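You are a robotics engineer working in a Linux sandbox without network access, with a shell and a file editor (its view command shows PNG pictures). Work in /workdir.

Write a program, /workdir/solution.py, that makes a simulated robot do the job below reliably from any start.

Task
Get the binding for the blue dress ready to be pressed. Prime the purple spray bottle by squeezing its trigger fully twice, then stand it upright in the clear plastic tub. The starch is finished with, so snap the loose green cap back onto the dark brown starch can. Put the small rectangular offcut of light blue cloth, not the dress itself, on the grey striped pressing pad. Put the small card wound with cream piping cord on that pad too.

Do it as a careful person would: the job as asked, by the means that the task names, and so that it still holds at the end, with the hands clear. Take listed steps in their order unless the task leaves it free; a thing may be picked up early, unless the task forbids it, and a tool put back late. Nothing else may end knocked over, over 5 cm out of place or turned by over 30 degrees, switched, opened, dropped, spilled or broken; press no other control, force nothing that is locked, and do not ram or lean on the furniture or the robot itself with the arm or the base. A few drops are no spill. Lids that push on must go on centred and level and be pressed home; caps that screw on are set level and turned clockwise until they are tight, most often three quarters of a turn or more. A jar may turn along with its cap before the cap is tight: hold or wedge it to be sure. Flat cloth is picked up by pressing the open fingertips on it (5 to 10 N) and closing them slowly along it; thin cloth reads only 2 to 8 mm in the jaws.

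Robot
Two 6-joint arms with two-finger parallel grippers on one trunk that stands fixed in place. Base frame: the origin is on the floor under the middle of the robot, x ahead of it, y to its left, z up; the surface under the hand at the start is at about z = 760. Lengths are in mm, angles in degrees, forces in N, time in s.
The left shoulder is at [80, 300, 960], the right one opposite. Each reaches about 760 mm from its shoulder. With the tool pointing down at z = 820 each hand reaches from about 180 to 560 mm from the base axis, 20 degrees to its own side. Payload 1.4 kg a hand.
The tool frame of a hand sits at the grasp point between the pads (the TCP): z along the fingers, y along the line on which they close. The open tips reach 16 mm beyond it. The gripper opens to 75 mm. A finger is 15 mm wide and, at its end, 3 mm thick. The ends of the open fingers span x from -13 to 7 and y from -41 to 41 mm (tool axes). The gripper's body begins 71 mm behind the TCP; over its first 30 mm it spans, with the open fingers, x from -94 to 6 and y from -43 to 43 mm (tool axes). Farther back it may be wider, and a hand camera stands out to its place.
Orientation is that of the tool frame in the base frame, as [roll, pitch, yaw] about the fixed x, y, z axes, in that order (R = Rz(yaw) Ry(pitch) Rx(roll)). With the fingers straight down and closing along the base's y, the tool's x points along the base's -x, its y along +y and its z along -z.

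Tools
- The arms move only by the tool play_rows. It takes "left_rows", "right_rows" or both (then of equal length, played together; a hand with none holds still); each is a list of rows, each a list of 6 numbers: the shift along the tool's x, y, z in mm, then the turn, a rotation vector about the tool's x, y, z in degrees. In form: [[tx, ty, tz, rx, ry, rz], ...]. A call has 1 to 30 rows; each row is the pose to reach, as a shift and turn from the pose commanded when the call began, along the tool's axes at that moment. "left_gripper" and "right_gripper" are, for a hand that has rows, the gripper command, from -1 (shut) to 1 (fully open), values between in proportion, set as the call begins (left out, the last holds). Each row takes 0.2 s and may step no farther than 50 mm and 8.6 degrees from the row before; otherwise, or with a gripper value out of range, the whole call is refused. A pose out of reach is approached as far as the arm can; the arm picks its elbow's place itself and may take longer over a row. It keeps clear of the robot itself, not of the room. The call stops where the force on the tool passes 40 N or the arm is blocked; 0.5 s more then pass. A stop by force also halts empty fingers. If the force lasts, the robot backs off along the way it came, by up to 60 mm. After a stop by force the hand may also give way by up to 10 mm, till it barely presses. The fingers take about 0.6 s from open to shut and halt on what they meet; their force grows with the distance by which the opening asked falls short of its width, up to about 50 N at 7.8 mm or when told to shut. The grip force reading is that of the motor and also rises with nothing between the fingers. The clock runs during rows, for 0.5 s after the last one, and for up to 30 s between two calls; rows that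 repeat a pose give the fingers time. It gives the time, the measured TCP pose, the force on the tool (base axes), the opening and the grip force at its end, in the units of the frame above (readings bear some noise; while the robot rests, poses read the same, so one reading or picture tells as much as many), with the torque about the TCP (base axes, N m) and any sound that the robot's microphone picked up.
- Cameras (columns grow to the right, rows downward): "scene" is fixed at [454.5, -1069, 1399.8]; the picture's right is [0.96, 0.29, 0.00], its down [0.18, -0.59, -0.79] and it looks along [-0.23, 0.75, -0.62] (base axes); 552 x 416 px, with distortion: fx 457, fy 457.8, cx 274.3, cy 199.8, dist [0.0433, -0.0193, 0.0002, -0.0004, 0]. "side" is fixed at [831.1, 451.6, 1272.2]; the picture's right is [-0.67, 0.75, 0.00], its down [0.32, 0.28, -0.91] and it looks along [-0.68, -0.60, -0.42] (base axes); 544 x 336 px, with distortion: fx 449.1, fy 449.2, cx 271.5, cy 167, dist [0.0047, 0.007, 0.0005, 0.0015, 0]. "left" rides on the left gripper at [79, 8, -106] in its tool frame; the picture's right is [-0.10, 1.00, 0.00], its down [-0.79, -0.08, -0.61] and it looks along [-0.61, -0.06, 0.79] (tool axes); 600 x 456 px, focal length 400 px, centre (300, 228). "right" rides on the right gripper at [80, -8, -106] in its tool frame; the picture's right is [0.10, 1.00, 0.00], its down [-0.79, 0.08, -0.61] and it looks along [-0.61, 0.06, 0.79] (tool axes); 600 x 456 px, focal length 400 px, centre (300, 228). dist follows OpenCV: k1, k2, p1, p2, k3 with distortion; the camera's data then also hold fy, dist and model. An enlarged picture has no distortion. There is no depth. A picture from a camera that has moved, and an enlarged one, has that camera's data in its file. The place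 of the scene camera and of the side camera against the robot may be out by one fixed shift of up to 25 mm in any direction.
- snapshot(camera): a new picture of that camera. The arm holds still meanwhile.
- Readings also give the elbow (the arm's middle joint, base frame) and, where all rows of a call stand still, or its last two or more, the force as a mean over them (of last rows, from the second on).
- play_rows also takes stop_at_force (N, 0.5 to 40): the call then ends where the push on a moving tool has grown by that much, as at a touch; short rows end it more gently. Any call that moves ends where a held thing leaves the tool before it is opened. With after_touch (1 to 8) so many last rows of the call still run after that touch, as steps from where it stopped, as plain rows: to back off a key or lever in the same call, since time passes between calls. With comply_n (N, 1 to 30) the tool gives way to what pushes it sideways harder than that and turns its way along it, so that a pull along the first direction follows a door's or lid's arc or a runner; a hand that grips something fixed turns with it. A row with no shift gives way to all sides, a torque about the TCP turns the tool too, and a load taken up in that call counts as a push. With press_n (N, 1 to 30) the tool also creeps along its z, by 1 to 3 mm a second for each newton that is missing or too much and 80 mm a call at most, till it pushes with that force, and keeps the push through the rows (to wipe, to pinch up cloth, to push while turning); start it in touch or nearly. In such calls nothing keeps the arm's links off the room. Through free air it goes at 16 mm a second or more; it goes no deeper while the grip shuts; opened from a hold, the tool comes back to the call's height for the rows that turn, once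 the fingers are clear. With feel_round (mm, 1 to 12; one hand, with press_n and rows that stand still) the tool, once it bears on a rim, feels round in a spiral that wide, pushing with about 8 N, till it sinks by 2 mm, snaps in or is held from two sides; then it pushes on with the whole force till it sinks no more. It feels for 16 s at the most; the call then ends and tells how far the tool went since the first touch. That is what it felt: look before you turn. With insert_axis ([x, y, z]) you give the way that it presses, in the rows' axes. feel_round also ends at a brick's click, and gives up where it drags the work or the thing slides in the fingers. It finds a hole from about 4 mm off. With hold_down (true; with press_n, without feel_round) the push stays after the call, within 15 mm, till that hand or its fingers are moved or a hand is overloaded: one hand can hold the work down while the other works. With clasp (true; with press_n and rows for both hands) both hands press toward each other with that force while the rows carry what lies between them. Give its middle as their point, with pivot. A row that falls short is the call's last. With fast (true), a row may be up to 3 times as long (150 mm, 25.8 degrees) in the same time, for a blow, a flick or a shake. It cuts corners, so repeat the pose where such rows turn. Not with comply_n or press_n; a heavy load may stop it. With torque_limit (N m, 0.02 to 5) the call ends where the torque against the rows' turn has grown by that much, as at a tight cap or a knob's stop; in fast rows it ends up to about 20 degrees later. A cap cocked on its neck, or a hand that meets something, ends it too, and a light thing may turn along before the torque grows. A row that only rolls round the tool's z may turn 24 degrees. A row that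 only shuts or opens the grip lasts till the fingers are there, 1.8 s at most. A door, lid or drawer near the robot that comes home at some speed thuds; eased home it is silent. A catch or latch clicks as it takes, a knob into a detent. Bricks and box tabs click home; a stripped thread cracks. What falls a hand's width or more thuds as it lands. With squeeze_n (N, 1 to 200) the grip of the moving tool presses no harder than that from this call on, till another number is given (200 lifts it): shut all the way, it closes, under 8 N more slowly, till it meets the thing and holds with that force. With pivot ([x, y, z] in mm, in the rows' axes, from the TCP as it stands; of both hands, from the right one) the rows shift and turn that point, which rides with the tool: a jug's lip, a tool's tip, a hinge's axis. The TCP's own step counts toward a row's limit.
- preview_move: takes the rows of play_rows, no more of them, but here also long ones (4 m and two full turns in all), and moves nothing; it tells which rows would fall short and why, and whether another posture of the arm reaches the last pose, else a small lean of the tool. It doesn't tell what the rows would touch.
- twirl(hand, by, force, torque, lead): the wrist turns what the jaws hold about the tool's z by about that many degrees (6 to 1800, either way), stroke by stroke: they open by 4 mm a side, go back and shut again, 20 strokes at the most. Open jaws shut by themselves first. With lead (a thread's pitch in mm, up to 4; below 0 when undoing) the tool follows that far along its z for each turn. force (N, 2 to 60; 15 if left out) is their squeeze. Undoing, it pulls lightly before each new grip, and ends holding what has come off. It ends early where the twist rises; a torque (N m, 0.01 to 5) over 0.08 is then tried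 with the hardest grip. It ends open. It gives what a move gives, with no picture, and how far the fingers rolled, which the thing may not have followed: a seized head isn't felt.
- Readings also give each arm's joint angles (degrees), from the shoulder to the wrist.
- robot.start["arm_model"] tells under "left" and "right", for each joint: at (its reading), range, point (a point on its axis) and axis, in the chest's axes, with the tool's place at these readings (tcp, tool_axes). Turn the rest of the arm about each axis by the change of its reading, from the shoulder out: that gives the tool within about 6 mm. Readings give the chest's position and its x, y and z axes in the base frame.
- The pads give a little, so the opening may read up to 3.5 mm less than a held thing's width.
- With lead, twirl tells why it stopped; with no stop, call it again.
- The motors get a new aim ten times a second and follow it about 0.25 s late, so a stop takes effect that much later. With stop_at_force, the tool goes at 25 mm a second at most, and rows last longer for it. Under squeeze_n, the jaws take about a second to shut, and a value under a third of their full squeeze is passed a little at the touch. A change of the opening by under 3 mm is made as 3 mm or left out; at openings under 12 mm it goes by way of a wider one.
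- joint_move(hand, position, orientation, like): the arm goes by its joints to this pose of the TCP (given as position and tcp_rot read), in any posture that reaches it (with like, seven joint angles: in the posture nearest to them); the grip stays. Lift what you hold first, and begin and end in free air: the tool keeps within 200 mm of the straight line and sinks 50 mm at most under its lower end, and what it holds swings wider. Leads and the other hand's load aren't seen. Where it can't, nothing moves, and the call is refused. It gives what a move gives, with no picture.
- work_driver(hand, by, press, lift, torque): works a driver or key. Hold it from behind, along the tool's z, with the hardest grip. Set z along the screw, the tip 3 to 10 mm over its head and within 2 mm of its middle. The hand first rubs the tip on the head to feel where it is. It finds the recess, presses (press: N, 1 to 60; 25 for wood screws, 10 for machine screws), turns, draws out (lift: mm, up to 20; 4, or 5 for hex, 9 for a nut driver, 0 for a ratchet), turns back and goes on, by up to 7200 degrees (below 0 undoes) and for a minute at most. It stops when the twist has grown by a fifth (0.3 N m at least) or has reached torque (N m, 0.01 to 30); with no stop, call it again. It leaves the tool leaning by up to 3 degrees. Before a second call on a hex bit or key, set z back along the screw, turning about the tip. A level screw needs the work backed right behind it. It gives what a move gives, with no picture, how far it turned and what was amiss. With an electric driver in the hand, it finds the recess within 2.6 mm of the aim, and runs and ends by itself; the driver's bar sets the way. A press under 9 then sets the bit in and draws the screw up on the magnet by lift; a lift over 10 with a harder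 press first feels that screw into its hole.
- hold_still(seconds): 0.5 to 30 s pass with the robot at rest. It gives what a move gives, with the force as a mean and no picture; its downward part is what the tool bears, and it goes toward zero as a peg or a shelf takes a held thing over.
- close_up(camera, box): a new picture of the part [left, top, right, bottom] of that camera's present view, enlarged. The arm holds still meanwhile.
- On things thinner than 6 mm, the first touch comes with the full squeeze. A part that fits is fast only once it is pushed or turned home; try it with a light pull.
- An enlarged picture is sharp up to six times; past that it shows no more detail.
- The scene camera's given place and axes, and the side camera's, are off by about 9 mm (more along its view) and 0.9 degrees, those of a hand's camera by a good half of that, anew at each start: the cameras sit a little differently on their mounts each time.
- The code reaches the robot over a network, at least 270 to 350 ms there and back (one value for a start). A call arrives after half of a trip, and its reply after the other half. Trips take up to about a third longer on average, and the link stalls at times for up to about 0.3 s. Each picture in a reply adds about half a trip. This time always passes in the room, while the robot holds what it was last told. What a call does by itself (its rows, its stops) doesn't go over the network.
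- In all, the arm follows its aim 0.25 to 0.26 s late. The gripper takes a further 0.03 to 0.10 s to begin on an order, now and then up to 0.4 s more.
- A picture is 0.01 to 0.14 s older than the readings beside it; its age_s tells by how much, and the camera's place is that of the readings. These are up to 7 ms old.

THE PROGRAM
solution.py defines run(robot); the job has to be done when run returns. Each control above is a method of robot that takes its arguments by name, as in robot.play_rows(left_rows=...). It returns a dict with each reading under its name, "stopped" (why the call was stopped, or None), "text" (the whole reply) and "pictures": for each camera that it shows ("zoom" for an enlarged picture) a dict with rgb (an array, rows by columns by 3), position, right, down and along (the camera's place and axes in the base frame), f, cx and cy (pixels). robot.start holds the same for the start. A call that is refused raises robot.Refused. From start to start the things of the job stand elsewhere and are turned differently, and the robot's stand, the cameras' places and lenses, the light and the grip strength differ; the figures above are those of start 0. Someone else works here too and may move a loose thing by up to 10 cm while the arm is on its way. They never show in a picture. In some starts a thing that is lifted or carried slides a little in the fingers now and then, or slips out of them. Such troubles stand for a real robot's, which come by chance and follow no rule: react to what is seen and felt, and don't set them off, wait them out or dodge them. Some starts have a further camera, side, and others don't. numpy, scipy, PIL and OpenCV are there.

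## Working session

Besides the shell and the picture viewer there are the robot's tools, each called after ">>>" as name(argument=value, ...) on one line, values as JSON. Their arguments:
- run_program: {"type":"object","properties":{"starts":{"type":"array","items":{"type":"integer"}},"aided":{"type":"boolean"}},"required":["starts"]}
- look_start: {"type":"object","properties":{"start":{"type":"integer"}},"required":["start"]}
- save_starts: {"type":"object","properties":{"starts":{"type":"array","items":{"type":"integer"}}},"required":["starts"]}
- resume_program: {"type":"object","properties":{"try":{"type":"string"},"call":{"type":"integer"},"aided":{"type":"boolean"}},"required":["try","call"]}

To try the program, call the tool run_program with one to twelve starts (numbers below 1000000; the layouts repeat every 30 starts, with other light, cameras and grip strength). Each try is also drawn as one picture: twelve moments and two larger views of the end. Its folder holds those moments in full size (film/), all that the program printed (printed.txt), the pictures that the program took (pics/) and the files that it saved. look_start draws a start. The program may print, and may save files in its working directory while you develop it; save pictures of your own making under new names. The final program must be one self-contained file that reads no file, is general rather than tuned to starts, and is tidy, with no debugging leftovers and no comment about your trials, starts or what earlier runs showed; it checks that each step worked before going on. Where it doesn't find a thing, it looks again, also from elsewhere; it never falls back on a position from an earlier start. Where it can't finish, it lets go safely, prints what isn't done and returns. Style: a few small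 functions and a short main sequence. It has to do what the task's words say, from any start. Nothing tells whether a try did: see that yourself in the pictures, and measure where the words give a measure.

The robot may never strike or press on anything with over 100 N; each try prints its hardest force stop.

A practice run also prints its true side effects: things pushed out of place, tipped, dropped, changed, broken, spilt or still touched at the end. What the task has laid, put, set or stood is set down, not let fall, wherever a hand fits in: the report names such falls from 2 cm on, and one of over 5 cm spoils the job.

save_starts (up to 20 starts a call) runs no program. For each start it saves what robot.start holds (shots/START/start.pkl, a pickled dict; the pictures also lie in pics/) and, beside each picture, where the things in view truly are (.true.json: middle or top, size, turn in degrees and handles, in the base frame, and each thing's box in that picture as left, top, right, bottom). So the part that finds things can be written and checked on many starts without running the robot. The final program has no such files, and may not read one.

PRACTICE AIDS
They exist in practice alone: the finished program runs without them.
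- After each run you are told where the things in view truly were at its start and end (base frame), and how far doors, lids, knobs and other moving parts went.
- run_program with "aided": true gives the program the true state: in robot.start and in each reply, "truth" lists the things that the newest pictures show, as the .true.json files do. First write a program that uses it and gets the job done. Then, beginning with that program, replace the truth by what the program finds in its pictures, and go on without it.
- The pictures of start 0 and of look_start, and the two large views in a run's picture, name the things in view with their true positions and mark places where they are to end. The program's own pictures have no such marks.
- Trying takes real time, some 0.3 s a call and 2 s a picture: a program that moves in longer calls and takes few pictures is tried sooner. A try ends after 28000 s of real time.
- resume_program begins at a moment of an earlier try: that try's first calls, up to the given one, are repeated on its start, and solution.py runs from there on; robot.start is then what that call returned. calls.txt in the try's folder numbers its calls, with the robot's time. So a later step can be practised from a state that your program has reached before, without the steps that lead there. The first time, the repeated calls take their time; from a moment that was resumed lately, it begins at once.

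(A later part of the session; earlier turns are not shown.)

```bash
cd /workdir/dev; cat src/75_find.py src/78_look.py
```

```text
# ---------------------------------------------------------------- finding the things

MAP_STEP = 4
MAP = np.stack(np.meshgrid(np.arange(-140., 840, MAP_STEP), np.arange(-820., 560, MAP_STEP), [TABLE]), -1)[:, :, 0]
# What gives a thing away: the size of a patch, and colours, each at a height and a distance from its axis.
SIGNS = {
    "bottle": ((20, 20), [("purple", 8, 0), ("purple", 70, 0), ("purple", 115, 0)]),
    "can": ((12, 12), [("green", 90, 26), ("brown", 72, 26), ("brown", 10, 26), ("white", 108, 0)]),
    "cap": ((40, 40), [("green", 4, 0), ("green", 30, 0)]),
    "card": ((64, 60), [("cream", 10, 0), ("cream", 22, 0)]),
    "pad": ((360, 290), [("pale", 20, 0)]),
    "tub": ((124, 84), [("pale", 4, 0), ("pale", 45, 0)]),
}
IN_SHADOW = {"card": 12}  # the height below which a thing is too dark to show its colour
MISTAKEN_TURNS = {"bottle": 180, "card": 90}
# The share of its outline that has to lie on edges for a thing to count as found, and as still in its place.
CONVINCING = {"bottle": 0.42, "can": 0.25, "cap": 0.45, "card": 0.45, "pad": 0.3, "tub": 0.5}
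STILL_THERE = {"bottle": 0.23, "can": 0.21, "cap": 0.3, "card": 0.42, "tub": 0.33}
# How far a fit may shift and turn a thing: on the table, as one nearby camera sees it there, and in the fingers.
STANDING = np.array([30, 30, 1.5, 0.2, 0.2, 20])
NEARBY = np.array([15, 15, 3, 0.7, 0.7, 15])
HELD = np.array([1, 1, 4, 1, 1, 2])
Fit = namedtuple("Fit", "pose share")


def inset(pad, points):
    """How far inside the pad's edges these points lie."""
    return (OUTLINES["pad"].high - np.abs(apply(inverse(pad), points)))[..., :2].min(-1)


def ground(things, point):
    """The height of what a thing rests on at this place."""
    if "tub" in things and (np.abs(apply(inverse(things["tub"]), point)) < OUTLINES["tub"].high - 10)[:2].all():
        return TABLE + TUB_FLOOR
    return TABLE + PAD_HEIGHT * ("pad" in things and inset(things["pad"], point) > 0)


def grounded(things, pose):
    """That pose, set upright on what is below it."""
    return shift(z=ground(things, place(pose)) - pose[2, 3]) @ upright(pose)


def unhidden(view, others, z):
    """Where the view is not blocked by the robot or by those other things that reach above the height z."""
    blocked = ~view.free
    for name, pose in others.items():
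        if apply(pose, OUTLINES[name].points)[:, 2].max() > TABLE + z + 18:
            blocked = blocked | view.silhouette(name, pose)
    return ~grow(blocked, 2)


def evidence(views, others, colour, z, radius=0):
    """For each place on the table, how well the views agree (-1 to 1) that this colour shows z above it."""
    total, count = 0, 0.5
    for view in views:
        towards = (place(view.pose) - MAP) * (1, 1, 0)
        away = length(towards) + 1
        pixels = view.project(MAP + z * UP + radius * towards / away[..., None])
        seen = sample(unhidden(view, others, z), pixels) * (away < 2.2 * (view.pose[2, 3] - TABLE))
        total, count = total + seen * (2 * sample(view.mask(colour), pixels) - 1), count + seen
    return total / count


def stencil(size, yaw):
    """A filter for the map that answers to a rectangle of this size with nothing like it around."""
    span = np.arange(-(n := int(length(size) / 2 / MAP_STEP) + 8), n + 1) * MAP_STEP
    beyond = (np.abs(np.dstack(np.meshgrid(span, span)) @ turn("z", yaw)[:2, :2]) - np.divide(size, 2)).max(2)
    inside, around = beyond < 0, (beyond > 4) & (beyond < 22)
    return inside / inside.sum() - around / around.sum() * (0.7 if size[0] > 30 else 0)


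def resemblance(name, pose, views):
    """How well the middles of a thing's parts show their colours."""
    total = 0
    for part, view in itertools.product(SHAPES[name], views):
        pixels = view.project(apply(pose, (part.points + part.points.mean(0)) / 2))
        total += (sample(view.mask(part.colour), pixels) * sample(view.free, pixels)).mean()
    return total


def across_stripes(point, views):
    """The heading across the pad's stripes around this point, which is along its length."""
    span = np.arange(-120, 121, 2)
    grid, total = point + box(span, span, [PAD_HEIGHT]).reshape(len(span), -1, 3), 0
    for view in views:
        pixels = view.project(grid)
        seen = grow(sample(grow((view.mask("pale") > 0.5) & view.free, -4), pixels) > 0.99, -3)
        slope_x, slope_y = np.gradient(blur(sample(view.tints[..., 2], pixels), 1))
        total += ((slope_x + 1j * slope_y)[seen] ** 2).sum()
    return np.angle(total, deg=True) / 2


def guesses(name, views, others):
    """The poses in which the thing most likely stands."""
    size, signs = SIGNS[name]
    agreed = sum(evidence(views, others, *sign) for sign in signs) / len(signs)
    yaws = range(0, 180 if size[0] != size[1] else 1, 6)
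    scores = np.array([cv2.filter2D(agreed, -1, stencil(size, yaw), borderType=cv2.BORDER_CONSTANT) for yaw in yaws])
    if name == "pad":
        lengthwise = across_stripes(MAP.reshape(-1, 3)[scores.max(0).argmax()], views)
        scores[np.abs(wrap(np.array(yaws) - lengthwise, 180)) > 30] = -9
    if name == "tub" and "pad" in others:
        scores[:, inset(others["pad"], MAP) > 0] = -9
    for _ in range(3):
        k, row, column = np.unravel_index(scores.argmax(), scores.shape)
        pose = shift(*MAP[row, column, :2], ground(others, MAP[row, column])) @ turn("z", yaws[k])
        scores[:, length(MAP - MAP[row, column]) < 40] = -9
        if name == "bottle":
            pose = max((pose @ turn("z", yaw) for yaw in range(0, 360, 10)), key=lambda p: resemblance(name, p, views))
        yield pose
        if name in MISTAKEN_TURNS:
            yield pose @ turn("z", MISTAKEN_TURNS[name])


def outline(view, name, pose, others):
    """For each part, its colour, the points of its outline that should show, and the outward directions there."""
    eye = place(view.pose)
    for part in SHAPES[name]:
        corners = apply(pose, part.points)
        if part.colour is None or apply(inverse(view.pose), corners)[:, 2].min() < 25:
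            continue
        corners = corners[cv2.convexHull(np.float32(view.project(corners)), returnPoints=False)[:, 0]]
        sides = np.roll(corners, -1, 0) - corners
        seen = view.project(corners + sides) - view.project(corners)
        way = np.r_[0, np.cumsum(length(seen))]
        marks = np.interp(np.arange(0, way[-1] - 0.1, max(5, way[-1] / 120)), way, np.arange(len(way)))
        k = marks.astype(int)
        points = corners[k] + sides[k] * (marks - k)[:, None]
        outward = seen[k, ::-1] * (1, -1) / length(seen[k])[:, None]
        shows = (sample(view.free, view.project(points)[:, None] + outward[:, None] * [[-5], [0], [5]]) > 0.99).all(1)
        shows &= points[:, 2] > pose[2, 3] + IN_SHADOW.get(name, -math.inf)
        points, outward = points[shows], outward[shows]
        beyond = points + 2.5 * outward @ view.pose[:3, :2].T
        shows = np.ones(len(points), bool)
        for thing, at in {**others, name: pose}.items():
            origin, ends = apply(inverse(at), eye), apply(inverse(at), beyond)
            if np.isfinite(OUTLINES[thing].entry(origin, ends)).any():
                for piece in set(SHAPES[thing]) - {part}:
                    shows &= piece.entry(origin, ends) > (1e9 if piece.colour == part.colour else 0.995)
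        if shows.any():
            yield part.colour, points[shows], outward[shows]


def edge_offsets(view, colour, pixels, outward, search):
    """How far outward from each pixel the colour ends; not a number where no such edge is near."""
    steps = np.arange(-search - 3, search + 4)
    lines = pixels[:, None] + outward[:, None] * steps[:, None]
    mask, rgb, free = (sample(image, lines) for image in (view.mask(colour), view.rgb, view.free))
    drop = (mask[:, :-6] + mask[:, 1:-5] - mask[:, 5:-1] - mask[:, 6:]) / 2 * free[:, :-6] * free[:, 6:]
    slope = length(rgb[:, 2:] - rgb[:, :-2])
    k = (drop * np.sqrt(slope[:, 2:-2]) * (1 - 0.4 * np.abs(steps[3:-3]) / search)).argmax(1)
    rows = np.arange(len(k))
    before, at, after = (slope[rows, k + j] for j in (1, 2, 3))
    fine = np.clip((after - before) / np.maximum(4 * at - 2 * before - 2 * after, 1), -0.7, 0.7)
    return np.where(drop[rows, k] > 0.35, k - search + fine, np.nan)


class Edges:
    """The edges that the views show near a thing's outline, search being the distance to look within."""

    def __init__(self, name, pose, views, others, search):
        self.found, self.count = [], 0
        for view in views:
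            # The unit of distance in this picture: close by, the shapes' own errors show as more than a pixel.
            unit = math.hypot(0.8, 0.6 * view.focal / length(middle(name, pose) - place(view.pose)))
            for colour, points, outward in outline(view, name, pose, others):
                pixels = view.project(points)
                offsets = edge_offsets(view, colour, pixels, outward, round(search * unit))
                goals, seen = pixels + outward * offsets[:, None], np.isfinite(offsets)
                self.count += len(points)
                if seen.any():
                    self.found.append((view, apply(inverse(pose), points[seen]), outward[seen] / unit, goals[seen]))

    def misses(self, pose):
        return np.concatenate([[], *(((view.project(apply(pose, points)) - goals) * outward).sum(1)
                                     for view, points, outward, goals in self.found)])


def fit(name, pose, views, others, freedoms=STANDING, searches=(20, 12, 6, 4)):
    """Draw a thing's outline onto the edges in the views. Gives its pose and the share of the outline that agrees."""
    start, pivot, change = pose, shift(*middle(name, pose)), np.zeros(6)
    spin = np.r_[0, 0, 0, pose[:3, 2]] * (name in ROUND)

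    def posed(change):
        row = change * freedoms
        return pivot @ from_row(row - spin * (spin @ row)) @ inverse(pivot) @ start

    for search in searches:
        edges = Edges(name, pose, views, others, search)
        for tolerance in (search, search / 2, search / 4):
            miss = edges.misses(posed(change))
            slopes = np.array([edges.misses(posed(change + 1e-3 * step)) - miss for step in np.eye(6)]) / 1e-3
            weighted = slopes / (1 + (miss / tolerance) ** 2) / max(10, len(miss) / 20)
            change -= np.linalg.solve(weighted @ slopes.T + np.eye(6), weighted @ miss + change)
        pose = posed(change)
    return Fit(pose, (np.abs(edges.misses(pose)) < 2.5).sum() / (edges.count + 20))


def best(fits):
    """The fit that agrees best; of two that are nearly as good, the earlier one."""
    return max(enumerate(fits), key=lambda item: item[1].share * 0.96 ** item[0])[1]


def find(name, views, others, last=None):
    """The thing's pose, or None if the views do not show it. last is where it was before."""
    def fit_level(start):
        pose, share = fit(name, start, views, others)
        return Fit(shift(z=start[2, 3] - pose[2, 3]) @ upright(pose), share)

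    pose, share = best(map(fit_level, [*([] if last is None else [last]), *guesses(name, views, others)]))
    if last is not None and name != "bottle":
        twist = to_row(inverse(pose) @ last)[5]
        pose = pose @ turn("z", twist if name in ROUND else twist - wrap(twist, 180))
    return pose if share > CONVINCING[name] else None


def find_offcut(views, others):
    """Points that cover the offcut: the light blue patch that is small and seen all round. None if there is none."""
    on_pad = inset(others["pad"], MAP) > 0
    tall = {name: pose for name, pose in others.items() if OUTLINES[name].high[2] > 100}
    blue = np.where(on_pad, *(evidence(views, tall, "blue", z) for z in (PAD_HEIGHT + 2, 2)))
    count, labels = cv2.connectedComponents(np.uint8(grow(grow(blue > 0.2, -1), 1)))
    patches = [labels == k for k in range(1, count) if 2500 < (labels == k).sum() * MAP_STEP ** 2 < 24000]
    patches = [patch for patch in patches if (blue[grow(patch, 3) & ~grow(patch, 1)] < -0.2).mean() > 0.8]
    return (MAP + on_pad[..., None] * PAD_HEIGHT * UP)[max(patches, key=np.sum)] if patches else None


# ---------------------------------------------------------------- looking

def view_of(room, arm, target, distance, wrist=None, unlike=()):
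    """Move the arm's camera over the target; a list with the view from there, empty if there is no such place."""
    joints = outlook(room, arm, target, distance, wrist, [place(view.pose) for view in unlike])
    if joints is None:
        return []
    if arm.opening > 5 and room.clearance(arm, arm.joints, 0) > 15:
        arm.set_grip(0, 10)
    try:
        room.park(room.other(arm))
        room.travel(arm, joints)
    except Trouble:
        return []
    return [View(room, arm)]


def spot(room, name, views):
    """Search the views for a thing and note where it is; False if they do not show it."""
    if name == "offcut":
        found = find_offcut(views, room.poses)
        room.offcut = room.offcut if found is None else found
    else:
        found = find(name, views, room.besides(name), room.poses.get(name))
        room.poses.update({} if found is None else {name: found})
    return found is not None


def whereabouts(room, name):
    return room.offcut.mean(0) if name == "offcut" else middle(name, room.poses[name])


def look_closer(room, target, distance, views, count):
    """Views of the target unlike those that there are, by the nearest free hand that can get one."""
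    new = []
    for arm in sorted((arm for arm in room.arms if not arm.load), key=lambda arm: length(target - arm.base)):
        while len(new) < count and (view := view_of(room, arm, target, distance, unlike=[*views, *new])):
            new += view
    return new


def locate(room, name, around=None):
    """Look for a thing where it was last, then in wider and wider circles. Gives the views."""
    around = whereabouts(room, name) if around is None else around
    floor, views = room.floor, []
    room.floor = max(floor, TABLE + (OUTLINES[name].high[2] if name in OUTLINES else 0))
    try:
        for radius, angle in [(0, 0), (0, 0), *itertools.product((150, 300), (90, 270, 0, 180))]:
            target = around + apply(turn("z", heading(around) + angle), (radius, 0, 0))
            views += look_closer(room, target, 330 if name in ROUND else 420, views, 1 if radius else 2)
            if views and spot(room, name, views):
                return views
    finally:
        room.floor = floor
    raise Trouble(f"the {name} was not found")


def middle_of_work(views):
    """Roughly where the purple bottle stands, or straight ahead if no view shows it."""
    found = [view.on_level(np.argwhere(grow((view.mask("purple") > 0.5) & view.free, -4))[:, ::-1], TABLE + 60)
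             for view in views]
    found = np.vstack(found)
    found = found[length(found[:, :2]) < 700]
    return turn("z", np.clip(heading(np.median(found, axis=0)), -40, 10) if len(found) > 50 else 0)


def near_edge(pad):
    """A frame just inside the pad's near edge, which lies along that of the table; its x points across the pad."""
    ends = [pad @ turn("z", yaw) @ shift(30 - OUTLINES["pad"].high[0]) for yaw in (0, 180)]
    return min(ends, key=lambda end: length(place(end)[:2]))


def survey(room):
    """Look the table over with both hands, learn the arms' errors from that, and find every thing."""
    views = [View(room, arm, room.robot.start["pictures"][arm.name]) for arm in room.arms]
    tours = ([(25, -20, -50), (15, 20, 50), (-15, 20, -40), (-25, 0, 0), (-5, -20, 40), (5, 0, 0)],
             [(10, 20, 50), (0, -20, -50), (-30, -20, 40), (-42, 0, 0), (-20, 20, -40), (-10, 0, 0)])
    for arm, tour in zip(room.arms, tours):
        for angle, *wrist in tour:
            target = apply(middle_of_work(views) @ turn("z", angle), (470, 0, TABLE))
            views += view_of(room, arm, target, 400, wrist)
        arm.cast = balance([view for view in views if view.arm is arm])
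    for view in views:
        view.masks.clear()
    calibrate(room.arms, views)
    for name in (*SIGNS, "offcut"):
        if not spot(room, name, views):
            locate(room, name, apply(middle_of_work(views), (470, 0, TABLE)))
    room.floor, room.desk = TABLE, near_edge(room.poses["pad"])


def glance(room, arm, name, views=None):
    """The thing's pose as this hand now sees it, errors of the arm included; None if it is no longer there."""
    known, views = room.poses[name], views or [View(room, arm)]
    pose, share = best(fit(name, known, views, room.besides(name), NEARBY, searches)
                       for searches in ((7, 5, 4), (18, 12, 7, 4)))
    before, after, twist = middle(name, known), middle(name, pose), to_row(pose @ inverse(known))[5]
    if share < STILL_THERE[name] or length(after - before) > 16 or abs(twist) > 12:
        return None
    room.poses[name] = shift(*after[:2]) @ turn("z", twist) @ shift(*-before[:2]) @ known
    return pose
```

```bash
cd /workdir/dev; cat src/80_handle.py src/94_pad.py src/99_main.py
```

```text
# ---------------------------------------------------------------- taking, carrying and setting down

STANDOFF = 65.0
LEAST_STRAIN = 7.4
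# The tool's pose in the thing's frame, the opening to come in with, the thing's width there, the squeeze, a cost.
Grasp = namedtuple("Grasp", "tool opening width squeeze cost")


def backed_off(tool, by=STANDOFF):
    return tool @ shift(z=-by)


def strain(room, arm, tool, opening, ignore, lift=0.0, standoff=STANDOFF):
    """The cost of reaching in to this pose: low where the joints and the hand have room, else infinite."""
    path = arm.reach_all([backed_off(tool, standoff), backed_off(tool, standoff / 2), tool, shift(z=lift) @ tool])
    if path is None:
        return math.inf
    gap = min(room.clearance(arm, joints, opening, (*ignore, "table"), parked=True) for joints in path)
    spare = min(freedom(joints) for joints in path)
    return math.inf if gap < 5 else 150 / min(gap, 30) + 60 / min(spare, 25)


def plan_move(room, name, grasps, goals, lift, onto=()):
    """The arm, the grasp and the goal with which the thing is moved most easily. Goals are (pose, cost)."""
    start = room.poses[name]
    options = [(grasp.cost + strain(room, arm, start @ grasp.tool, grasp.opening, [name], lift), arm, grasp)
               for arm in room.arms for grasp in grasps]
    least, plan = math.inf, None
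    for cost, arm, grasp in sorted(options, key=lambda option: option[0]):
        for goal, extra in goals:
            if cost + extra + LEAST_STRAIN < least and (joints := arm.reach(goal @ grasp.tool)) is not None:
                total = (cost + extra + (np.abs(joints - arm.reach(start @ grasp.tool)).max() / 80) ** 2
                         + strain(room, arm, goal @ grasp.tool, grasp.opening, [name, *onto], lift))
                if total < least and (not lift or carrying_route(
                        room, arm, name, inverse(grasp.tool), start, shift(z=lift) @ goal, 60)):
                    least, plan = total, (arm, grasp, goal)
    if plan is None:
        raise Blocked(f"no hand can move the {name} from where it is")
    return plan


def reach_for(room, name, planner):
    """Bring an open hand round the thing, looking on the way whether it is still there. Gives the plan."""
    for _ in range(4):
        arm, grasp, goal = planner()
        room.park(room.other(arm))
        room.travel(arm, arm.reach(backed_off(room.poses[name] @ grasp.tool)))
        arm.set_grip(grasp.opening)
        if (seen := glance(room, arm, name)) is not None:
            tool = seen @ grasp.tool
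            arm.slide(backed_off(tool, 45))
            if arm.slide(tool, 35) and (seen := glance(room, arm, name)) is not None:
                arm.settle(seen @ grasp.tool)
                miss = apply(inverse(seen @ grasp.tool), place(arm.tool))
                return arm, grasp._replace(tool=grasp.tool @ shift(miss[0], 0, miss[2])), goal
            arm.slide(backed_off(tool))
        locate(room, name)
    raise Trouble(f"the hand did not get round the {name}")


def let_go(room, arm, opening, standoff=STANDOFF):
    """Open the fingers and draw the hand back."""
    if arm.lift:
        arm.press(0)
    if arm.load in SHAPES:
        room.poses[arm.load] = upright(arm.tool @ arm.hold)
    arm.load = None
    arm.set_grip(opening)
    for by in (standoff, standoff / 2):
        if arm.reach(backed_off(arm.tool, by), spare=0) is not None:
            return arm.slide(backed_off(arm.tool, by), 60)


def pick_up(room, name, planner):
    """Close a hand on the thing. Gives the plan."""
    arm, grasp, goal = reach_for(room, name, planner)
    if abs(arm.set_grip(0, grasp.squeeze) - grasp.width) > 6:
        let_go(room, arm, grasp.opening)
        raise Trouble(f"the fingers missed the {name}")
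    arm.load, arm.grasp, arm.hold, arm.held_at = name, grasp, inverse(grasp.tool), arm.opening
    arm.origin = room.poses[name]
    arm.lift, arm.bearing = WEIGHTS[name], apply(arm.hold, (0, 0, OUTLINES[name].high[2] / 3))
    return arm, grasp, goal


def check_hold(room, arm, view=None):
    """Make sure that the load is still in the fingers and, given a view, see how far it has slid in them."""
    name = arm.load
    if arm.emptied:
        room.poses[name] = grounded(room.poses, arm.tool @ arm.hold)
        arm.load, arm.lift = None, 0.0
        room.fallen.add(name)
        raise Trouble(f"the {name} slipped out of the fingers")
    if view and name != "card":
        taken = arm.tool @ inverse(arm.grasp.tool)
        fits = [fit(name, shift(z=-sunk) @ taken, [view], {}, HELD, (8, 5, 3)) for sunk in range(0, 31, 6)]
        pose, share = best(fits)
        if share > min(0.27, 0.1 + 2 * fits[0].share):
            arm.hold = inverse(arm.tool) @ pose
    room.poses[name] = arm.tool @ arm.hold


def carrying_route(room, arm, name, hold, start, goal, tries):
    """A low and clear path in joint angles that takes a held thing from start to goal, or None."""
    twist = to_row(inverse(start) @ goal)[3:]

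    def gap(pose, joints):
        return min(room.gap_round(name, pose), room.gap_round(name, shift(z=-SAG_ROOM[name]) @ pose),
                   room.clearance(arm, joints, OUTLINES[name].high[1] * 2, [name, "table"], parked=True))

    def detour(daring):
        """Three poses on the way, and how far each rises above the start."""
        far_round = length(twist) > 110 and room.random.uniform() < 0.5
        around = twist * (1 - 360 / length(twist)) if far_round else twist
        aside = room.random.normal(0, 150 * daring, (3, 3)).clip(-120, 120) * (1, 1, 0) * (room.random.uniform() < 0.6)
        tops = [shift(*share * (place(goal) - place(start)) + offset) @ start @ from_row(np.r_[0, 0, 0, share * around])
                for share, offset in zip((0, 0.5, 1), aside * [[0.3], [1], [0.3]])]
        return tops, 200 * daring * np.array([room.random.uniform(), 1, room.random.uniform()])

    def path_over(tops, rises, margin):
        tops = [shift(z=max(0, start[2, 3] + 18 + rise - top[2, 3])) @ top for top, rise in zip(tops, rises)]
        stops = [start, shift(z=18) @ start, *tops, goal]
        poses = [pose for a, b in zip(stops, stops[1:]) for pose in between(a, b)]
        path = arm.reach_all([pose @ inverse(hold) for pose in poses], spare=1)
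        needs = [min(margin, *(least + 0.1 * length(place(pose) - end) for end, least in ends)) for pose in poses]
        clear = path and all(gap(poses[k], path[k]) >= needs[k] for k in room.random.permutation(len(path)))
        return path if clear else None

    ends = [(pose, arm.reach(pose @ inverse(hold), spare=0)) for pose in (start, goal)]
    if any(joints is None for _, joints in ends):
        return None
    ends = [(place(pose), gap(pose, joints) - 2) for pose, joints in ends]
    for daring in np.linspace(0, 1, tries):
        tops, rises = detour(daring)
        if path := path_over(tops, rises, 16 - 11 * daring):
            lower = (path_over(tops, rises.clip(0, limit), 16) for limit in np.arange(20, rises.max(), 15))
            return next(filter(None, lower), path)
    return None


def carry(room, arm, goal):
    """Take the load to this pose and see how it sits in the fingers there."""
    room.park(room.other(arm))
    path = carrying_route(room, arm, arm.load, arm.hold, arm.tool @ arm.hold, goal, 600)
    if path is None:
        raise Trouble(f"there is no clear way for the {arm.load}")
    if not arm.follow(path, 90):
        check_hold(room, arm)
        raise Trouble(f"the arm was stopped while it carried the {arm.load}")
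    arm.resync()
    check_hold(room, arm, View(room, arm))


def hover(room, arm, target, goal, offset):
    """Carry the load to that offset from its goal on the target, which may have been moved. Gives the goal."""
    for _ in range(3):
        on_target = inverse(room.poses[target]) @ goal
        carry(room, arm, shift(*offset) @ goal)
        if glance(room, arm, target) is None:
            locate(room, target)
            room.park(room.other(arm))
        before, goal = goal, room.poses[target] @ on_target
        if length(place(goal) - place(before)) < 20:
            return goal
    raise Trouble(f"the {target} does not stay in its place")


def set_down(room, arm, goal, opening):
    """Lower the load from straight above until it stands in this pose, and let go."""
    name = arm.load
    above = shift(z=max(8.0, room.poses[name][2, 3] - goal[2, 3])) @ goal @ inverse(arm.hold)
    arm.slide(above, 40)
    arm.settle(above, 2, place(arm.hold))
    check_hold(room, arm, View(room, arm))
    arm.slide(shift(z=-4) @ goal @ inverse(arm.hold), 40)
    check_hold(room, arm)
    if apply(room.poses[name], OUTLINES[name].points)[:, 2].min() > goal[2, 3] + SAG_ROOM[name] + 12:
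        arm.slide(above, 40)
        raise Trouble(f"the {name} came down on something else")
    let_go(room, arm, opening)
    room.poses[name] = grounded(room.poses, room.poses[name])
    room.fallen.discard(name)


def free_places(room, name, around, distances):
    """Upright poses for the thing on bare table at these distances from a place, clear of the edge and the crossbar."""
    for distance, angle in itertools.product(distances, range(0, 360, 30)):
        x, y, _ = around + apply(turn("z", angle), (distance, 0, 0))
        pose = shift(x, y, TABLE) @ turn("z", heading(room.poses[name][:, 0]))
        if x > CROSSBAR.high[0] and apply(inverse(room.desk), place(pose))[0] > 0 and room.gap_round(name, pose) > 12:
            yield pose


def plan_push(room, name, grasps):
    """The arm, the shut fingers' pose and the goal for a push that makes room for a grasp."""
    start = room.poses[name]

    def ease(goal):
        return sum((grasp.cost + strain(room, arm, goal @ grasp.tool, grasp.opening, [name], 40)) ** -2.0
                   for arm in room.arms for grasp in grasps[::5])

    goals = [goal for goal in free_places(room, name, place(start), (50, 80))
             if min(room.gap_round(name, pose) for pose in between(start, goal)) >= min(4, room.gap_round(name, start))]
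    for goal in sorted(goals, key=ease, reverse=True):
        behind = shift(*place(start)) @ turn("z", heading(place(goal) - place(start)))
        back = apply(inverse(behind) @ start, SKINS[name][:, :3])[:, 0].min()
        tips = inverse(start) @ behind @ shift(back - 13)
        ways = itertools.product((9, PAD_HEIGHT + 6), range(0, 360, 30), (-20, 0, 20, 40), range(-40, 41, 20))
        pushes = [Grasp(tips @ shift(z=z) @ pointing(yaw, tilt, roll) @ ON_TIPS, 0, 0, 0, z / 2 + (roll / 20) ** 2)
                  for z, yaw, tilt, roll in ways]
        pushes = [push for push in pushes if SHAPES[name][0].gap(moved(push.tool, hand_spheres(0))) > 3]
        with contextlib.suppress(Blocked):
            return plan_move(room, name, pushes, [(shift(*15 * behind[:3, 0]) @ goal, 0)], 0)
    raise Blocked(f"no hand can move the {name} from where it is")


def push_clear(room, name, grasps):
    """Push a low thing into the open with the fingertips."""
    arm, push, goal = reach_for(room, name, lambda: plan_push(room, name, grasps))
    start = room.poses[name]
    for pose in (start, goal, between(goal, start, 10)[0]):
        arm.slide(shift(z=-4) @ pose @ push.tool, 40)
    let_go(room, arm, 0)
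    room.poses[name] = goal
    locate(room, name)


def fetch(room, name, grasps, goals, lift, onto):
    """Pick up a low thing, first pushing it into the open if no hand fits round it. goals gives them when called."""
    def planner():
        return plan_move(room, name, grasps, goals(), lift, [onto])

    try:
        return pick_up(room, name, planner)
    except Blocked:
        push_clear(room, name, grasps)
        return pick_up(room, name, planner)


# ---------------------------------------------------------------- the offcut and the card

PINCH = 34.0
# Across the cord, not across the card's edges.
CARD_GRASPS = [Grasp(shift(along, 0, 21) @ pointing(yaw + skew, tilt) @ shift(3), FULL_OPENING,
                     60 + abs(skew) / 5, 12, abs(tilt) / 20 + abs(along) / 9 + abs(skew) / 4)
               for yaw in (0, 180) for skew in (-12, 0, 12) for along in (-14, 0, 14) for tilt in range(-30, 51, 10)]


def pad_spots(room, margin):
    """Places on the pad that are at least that far from its edges."""
    x, y, z = OUTLINES["pad"].high - (margin, margin, 0)
    return apply(room.poses["pad"], box(np.linspace(-x, x, 7), np.linspace(-y, y, 5), [z]))


def touching(room, arm, point, yaw):
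    """The easiest pose of the tool with the lowest edge of its fingertips at this point, and its cost."""
    ignore = ["pad"] if inset(room.poses["pad"], point) > 20 else []
    poses = {tilt: shift(*point) @ pointing(yaw, tilt) @ ON_TIPS for tilt in range(5, 66, 10)}
    return min(((pose, strain(room, arm, pose, PINCH, ignore) + abs(tilt - 25) / 8) for tilt, pose in poses.items()),
               key=lambda option: option[1])


def plan_pinch(room):
    """The arm and its poses for pinching the offcut at its near end, lifting it clear and trailing it onto the pad."""
    cloth, centre, lane = room.offcut, room.offcut.mean(0), near_edge(room.poses["pad"])
    along = np.linalg.svd((cloth - centre) * (1, 1, 0), full_matrices=False)[2][0]
    along *= math.copysign(1, along @ lane[:3, 0])
    end = centre + along * (((cloth - centre) @ along).min() + 22)
    over, goal = apply(lane, [(275, 10, PAD_HEIGHT + 150), (120, 10, PAD_HEIGHT + 3)])
    options = []
    for point, swing in itertools.product(cloth[::5], range(-80, 81, 20)):
        pads = apply(shift(*point) @ turn("z", heading(along) + swing), box((-12, 12), np.linspace(-25, 25, 3), [0]))
        cost = length(point - end) / 3 + abs(swing) / 12 + 4 * (cdist(pads, cloth).min(1) - 3).clip(0).mean()
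        options += [(cost, arm, point, swing) for arm in room.arms]
    least, plan = 150, None
    for cost, arm, point, swing in sorted(options, key=lambda option: option[0]):
        poses = []
        for stop, way in ((point, along), (np.r_[point[:2], over[2]], along), (over, lane[:, 0]), (goal, lane[:, 0])):
            if cost < least:
                pose, effort = touching(room, arm, stop, heading(way) + swing)
                poses, cost = [*poses, pose], cost + effort - LEAST_STRAIN
        if cost < least:
            least, plan = cost, (arm, *poses)
    if plan is None:
        raise Trouble("no hand gets at the offcut")
    return plan


def offcut_in_place(room, arm):
    """Whether this hand sees the offcut where it was."""
    blue = evidence([View(room, arm)], room.poses, "blue", np.median(room.offcut[:, 2]) - TABLE + 2)
    away = cdist(MAP[blue != 0][:, :2], room.offcut[:, :2]).min(1)
    agree = (blue[blue != 0] > 0) == (away < 3)
    return (away < 3).sum() > 60 and agree[away < 30].mean() > 0.8


def pinch_offcut(room, arm, pinch):
    """Press the open fingertips on the offcut and close them along it."""
    room.park(room.other(arm))
    room.travel(arm, arm.reach(backed_off(pinch)))
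    arm.set_grip(PINCH)
    if not offcut_in_place(room, arm):
        raise Trouble("the offcut is not where it was")
    arm.slide(shift(z=12) @ pinch, 60)
    arm.slide(shift(z=-7) @ pinch, 40)
    arm.bearing = -place(ON_TIPS)
    arm.press(8)
    arm.set_grip(0, 7)
    arm.load, arm.held_at = "offcut", arm.set_grip(0, 40)
    arm.press(0)


def lay_offcut(room):
    arm, pinch, *way = plan_pinch(room)
    pinch_offcut(room, arm, pinch)
    for pose in way:
        if not arm.slide(pose, 60) or arm.opening < 0.6:
            room.fallen.add("offcut")
            raise Trouble("the offcut did not stay in the fingers")
    let_go(room, arm, PINCH + 15)
    room.fallen.discard("offcut")
    room.offcut = room.offcut + place(way[-1]) - place(pinch)


def lay_card(room):
    def cost(point):
        free = min(length(room.offcut - point).min(), inset(room.poses["pad"], point) - 10)
        return max(0, 70 - free) / 4 + length(point - place(room.poses["card"])) / 100

    def goals():
        return [(shift(*point) @ turn("z", heading(room.poses["card"][:, 0]) + yaw), cost(point) + abs(yaw) / 60)
                for point in sorted(pad_spots(room, 70), key=cost)[:12] for yaw in range(-90, 91, 30)]

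    arm, grasp, goal = fetch(room, "card", CARD_GRASPS, goals, 30, "pad")
    carry(room, arm, shift(z=16) @ goal)
    set_down(room, arm, goal, grasp.opening)


# ---------------------------------------------------------------- the job

def primed(room):
    return room.squeezes >= 2


def stowed(room):
    return ground(room.poses, place(room.poses["bottle"])) == TABLE + TUB_FLOOR and "bottle" not in room.fallen


def capped(room):
    return room.snapped and room.poses["cap"][2, 3] > TABLE + CAP_SEAT - 15


def offcut_on_pad(room):
    return (inset(room.poses["pad"], room.offcut) > 0).mean() > 0.97 and "offcut" not in room.fallen


def card_on_pad(room):
    return inset(room.poses["pad"], place(room.poses["card"])) > 40 and "card" not in room.fallen


# Each step: what it is for, how it is done, how it is checked, and the things to look at for that.
STEPS = [("priming the spray bottle", prime_bottle, primed, ["bottle"]),
         ("standing the spray bottle in the tub", stow_bottle, stowed, ["bottle", "tub"]),
         ("capping the starch can", cap_can, capped, ["cap"]),
         ("putting the offcut on the pad", lay_offcut, offcut_on_pad, ["offcut", "pad"]),
         ("putting the card of cord on the pad", lay_card, card_on_pad, ["card", "pad"])]


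def put_back(room, arm):
    """Set the load down where it came from, or on bare table near there."""
    for goal in [arm.origin, *itertools.islice(free_places(room, arm.load, place(arm.origin), (50, 100)), 6)]:
        with contextlib.suppress(Trouble):
            if arm.load:
                carry(room, arm, shift(z=16) @ goal)
                set_down(room, arm, goal, arm.grasp.opening)


def free_hands(room):
    for arm in room.arms:
        with contextlib.suppress(Trouble, room.robot.Refused):
            if arm.load in SHAPES:
                put_back(room, arm)
            if arm.load or room.clearance(arm, arm.joints) < 15:
                let_go(room, arm, min(FULL_OPENING, arm.opening + 25) if arm.load else arm.opening)


def look_again(room, names):
    views = locate(room, names[0])
    for name in names[1:]:
        if not spot(room, name, views):
            locate(room, name)


def achieve(room, step, done, names):
    """Try a step until the pictures show that it has worked; False if it never does."""
    for attempt in range(5):
        try:
            if attempt:
                look_again(room, names)
            if not done(room):
                step(room)
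                look_again(room, names)
            if done(room):
                return True
        except (Trouble, room.robot.Refused) as trouble:
            print(f"Trouble: {trouble}.")
            free_hands(room)
    return False


def run(robot):
    room = Room(robot)
    try:
        survey(room)
        undone = [title for title, *step in STEPS if not achieve(room, *step)]
    except (Trouble, robot.Refused) as trouble:
        print(f"Trouble: {trouble}.")
        undone = [title for title, *_ in STEPS]
    for arm in room.arms:
        room.park(arm)
    print(f"Not done: {'; '.join(undone)}." if undone else "All done.")
```

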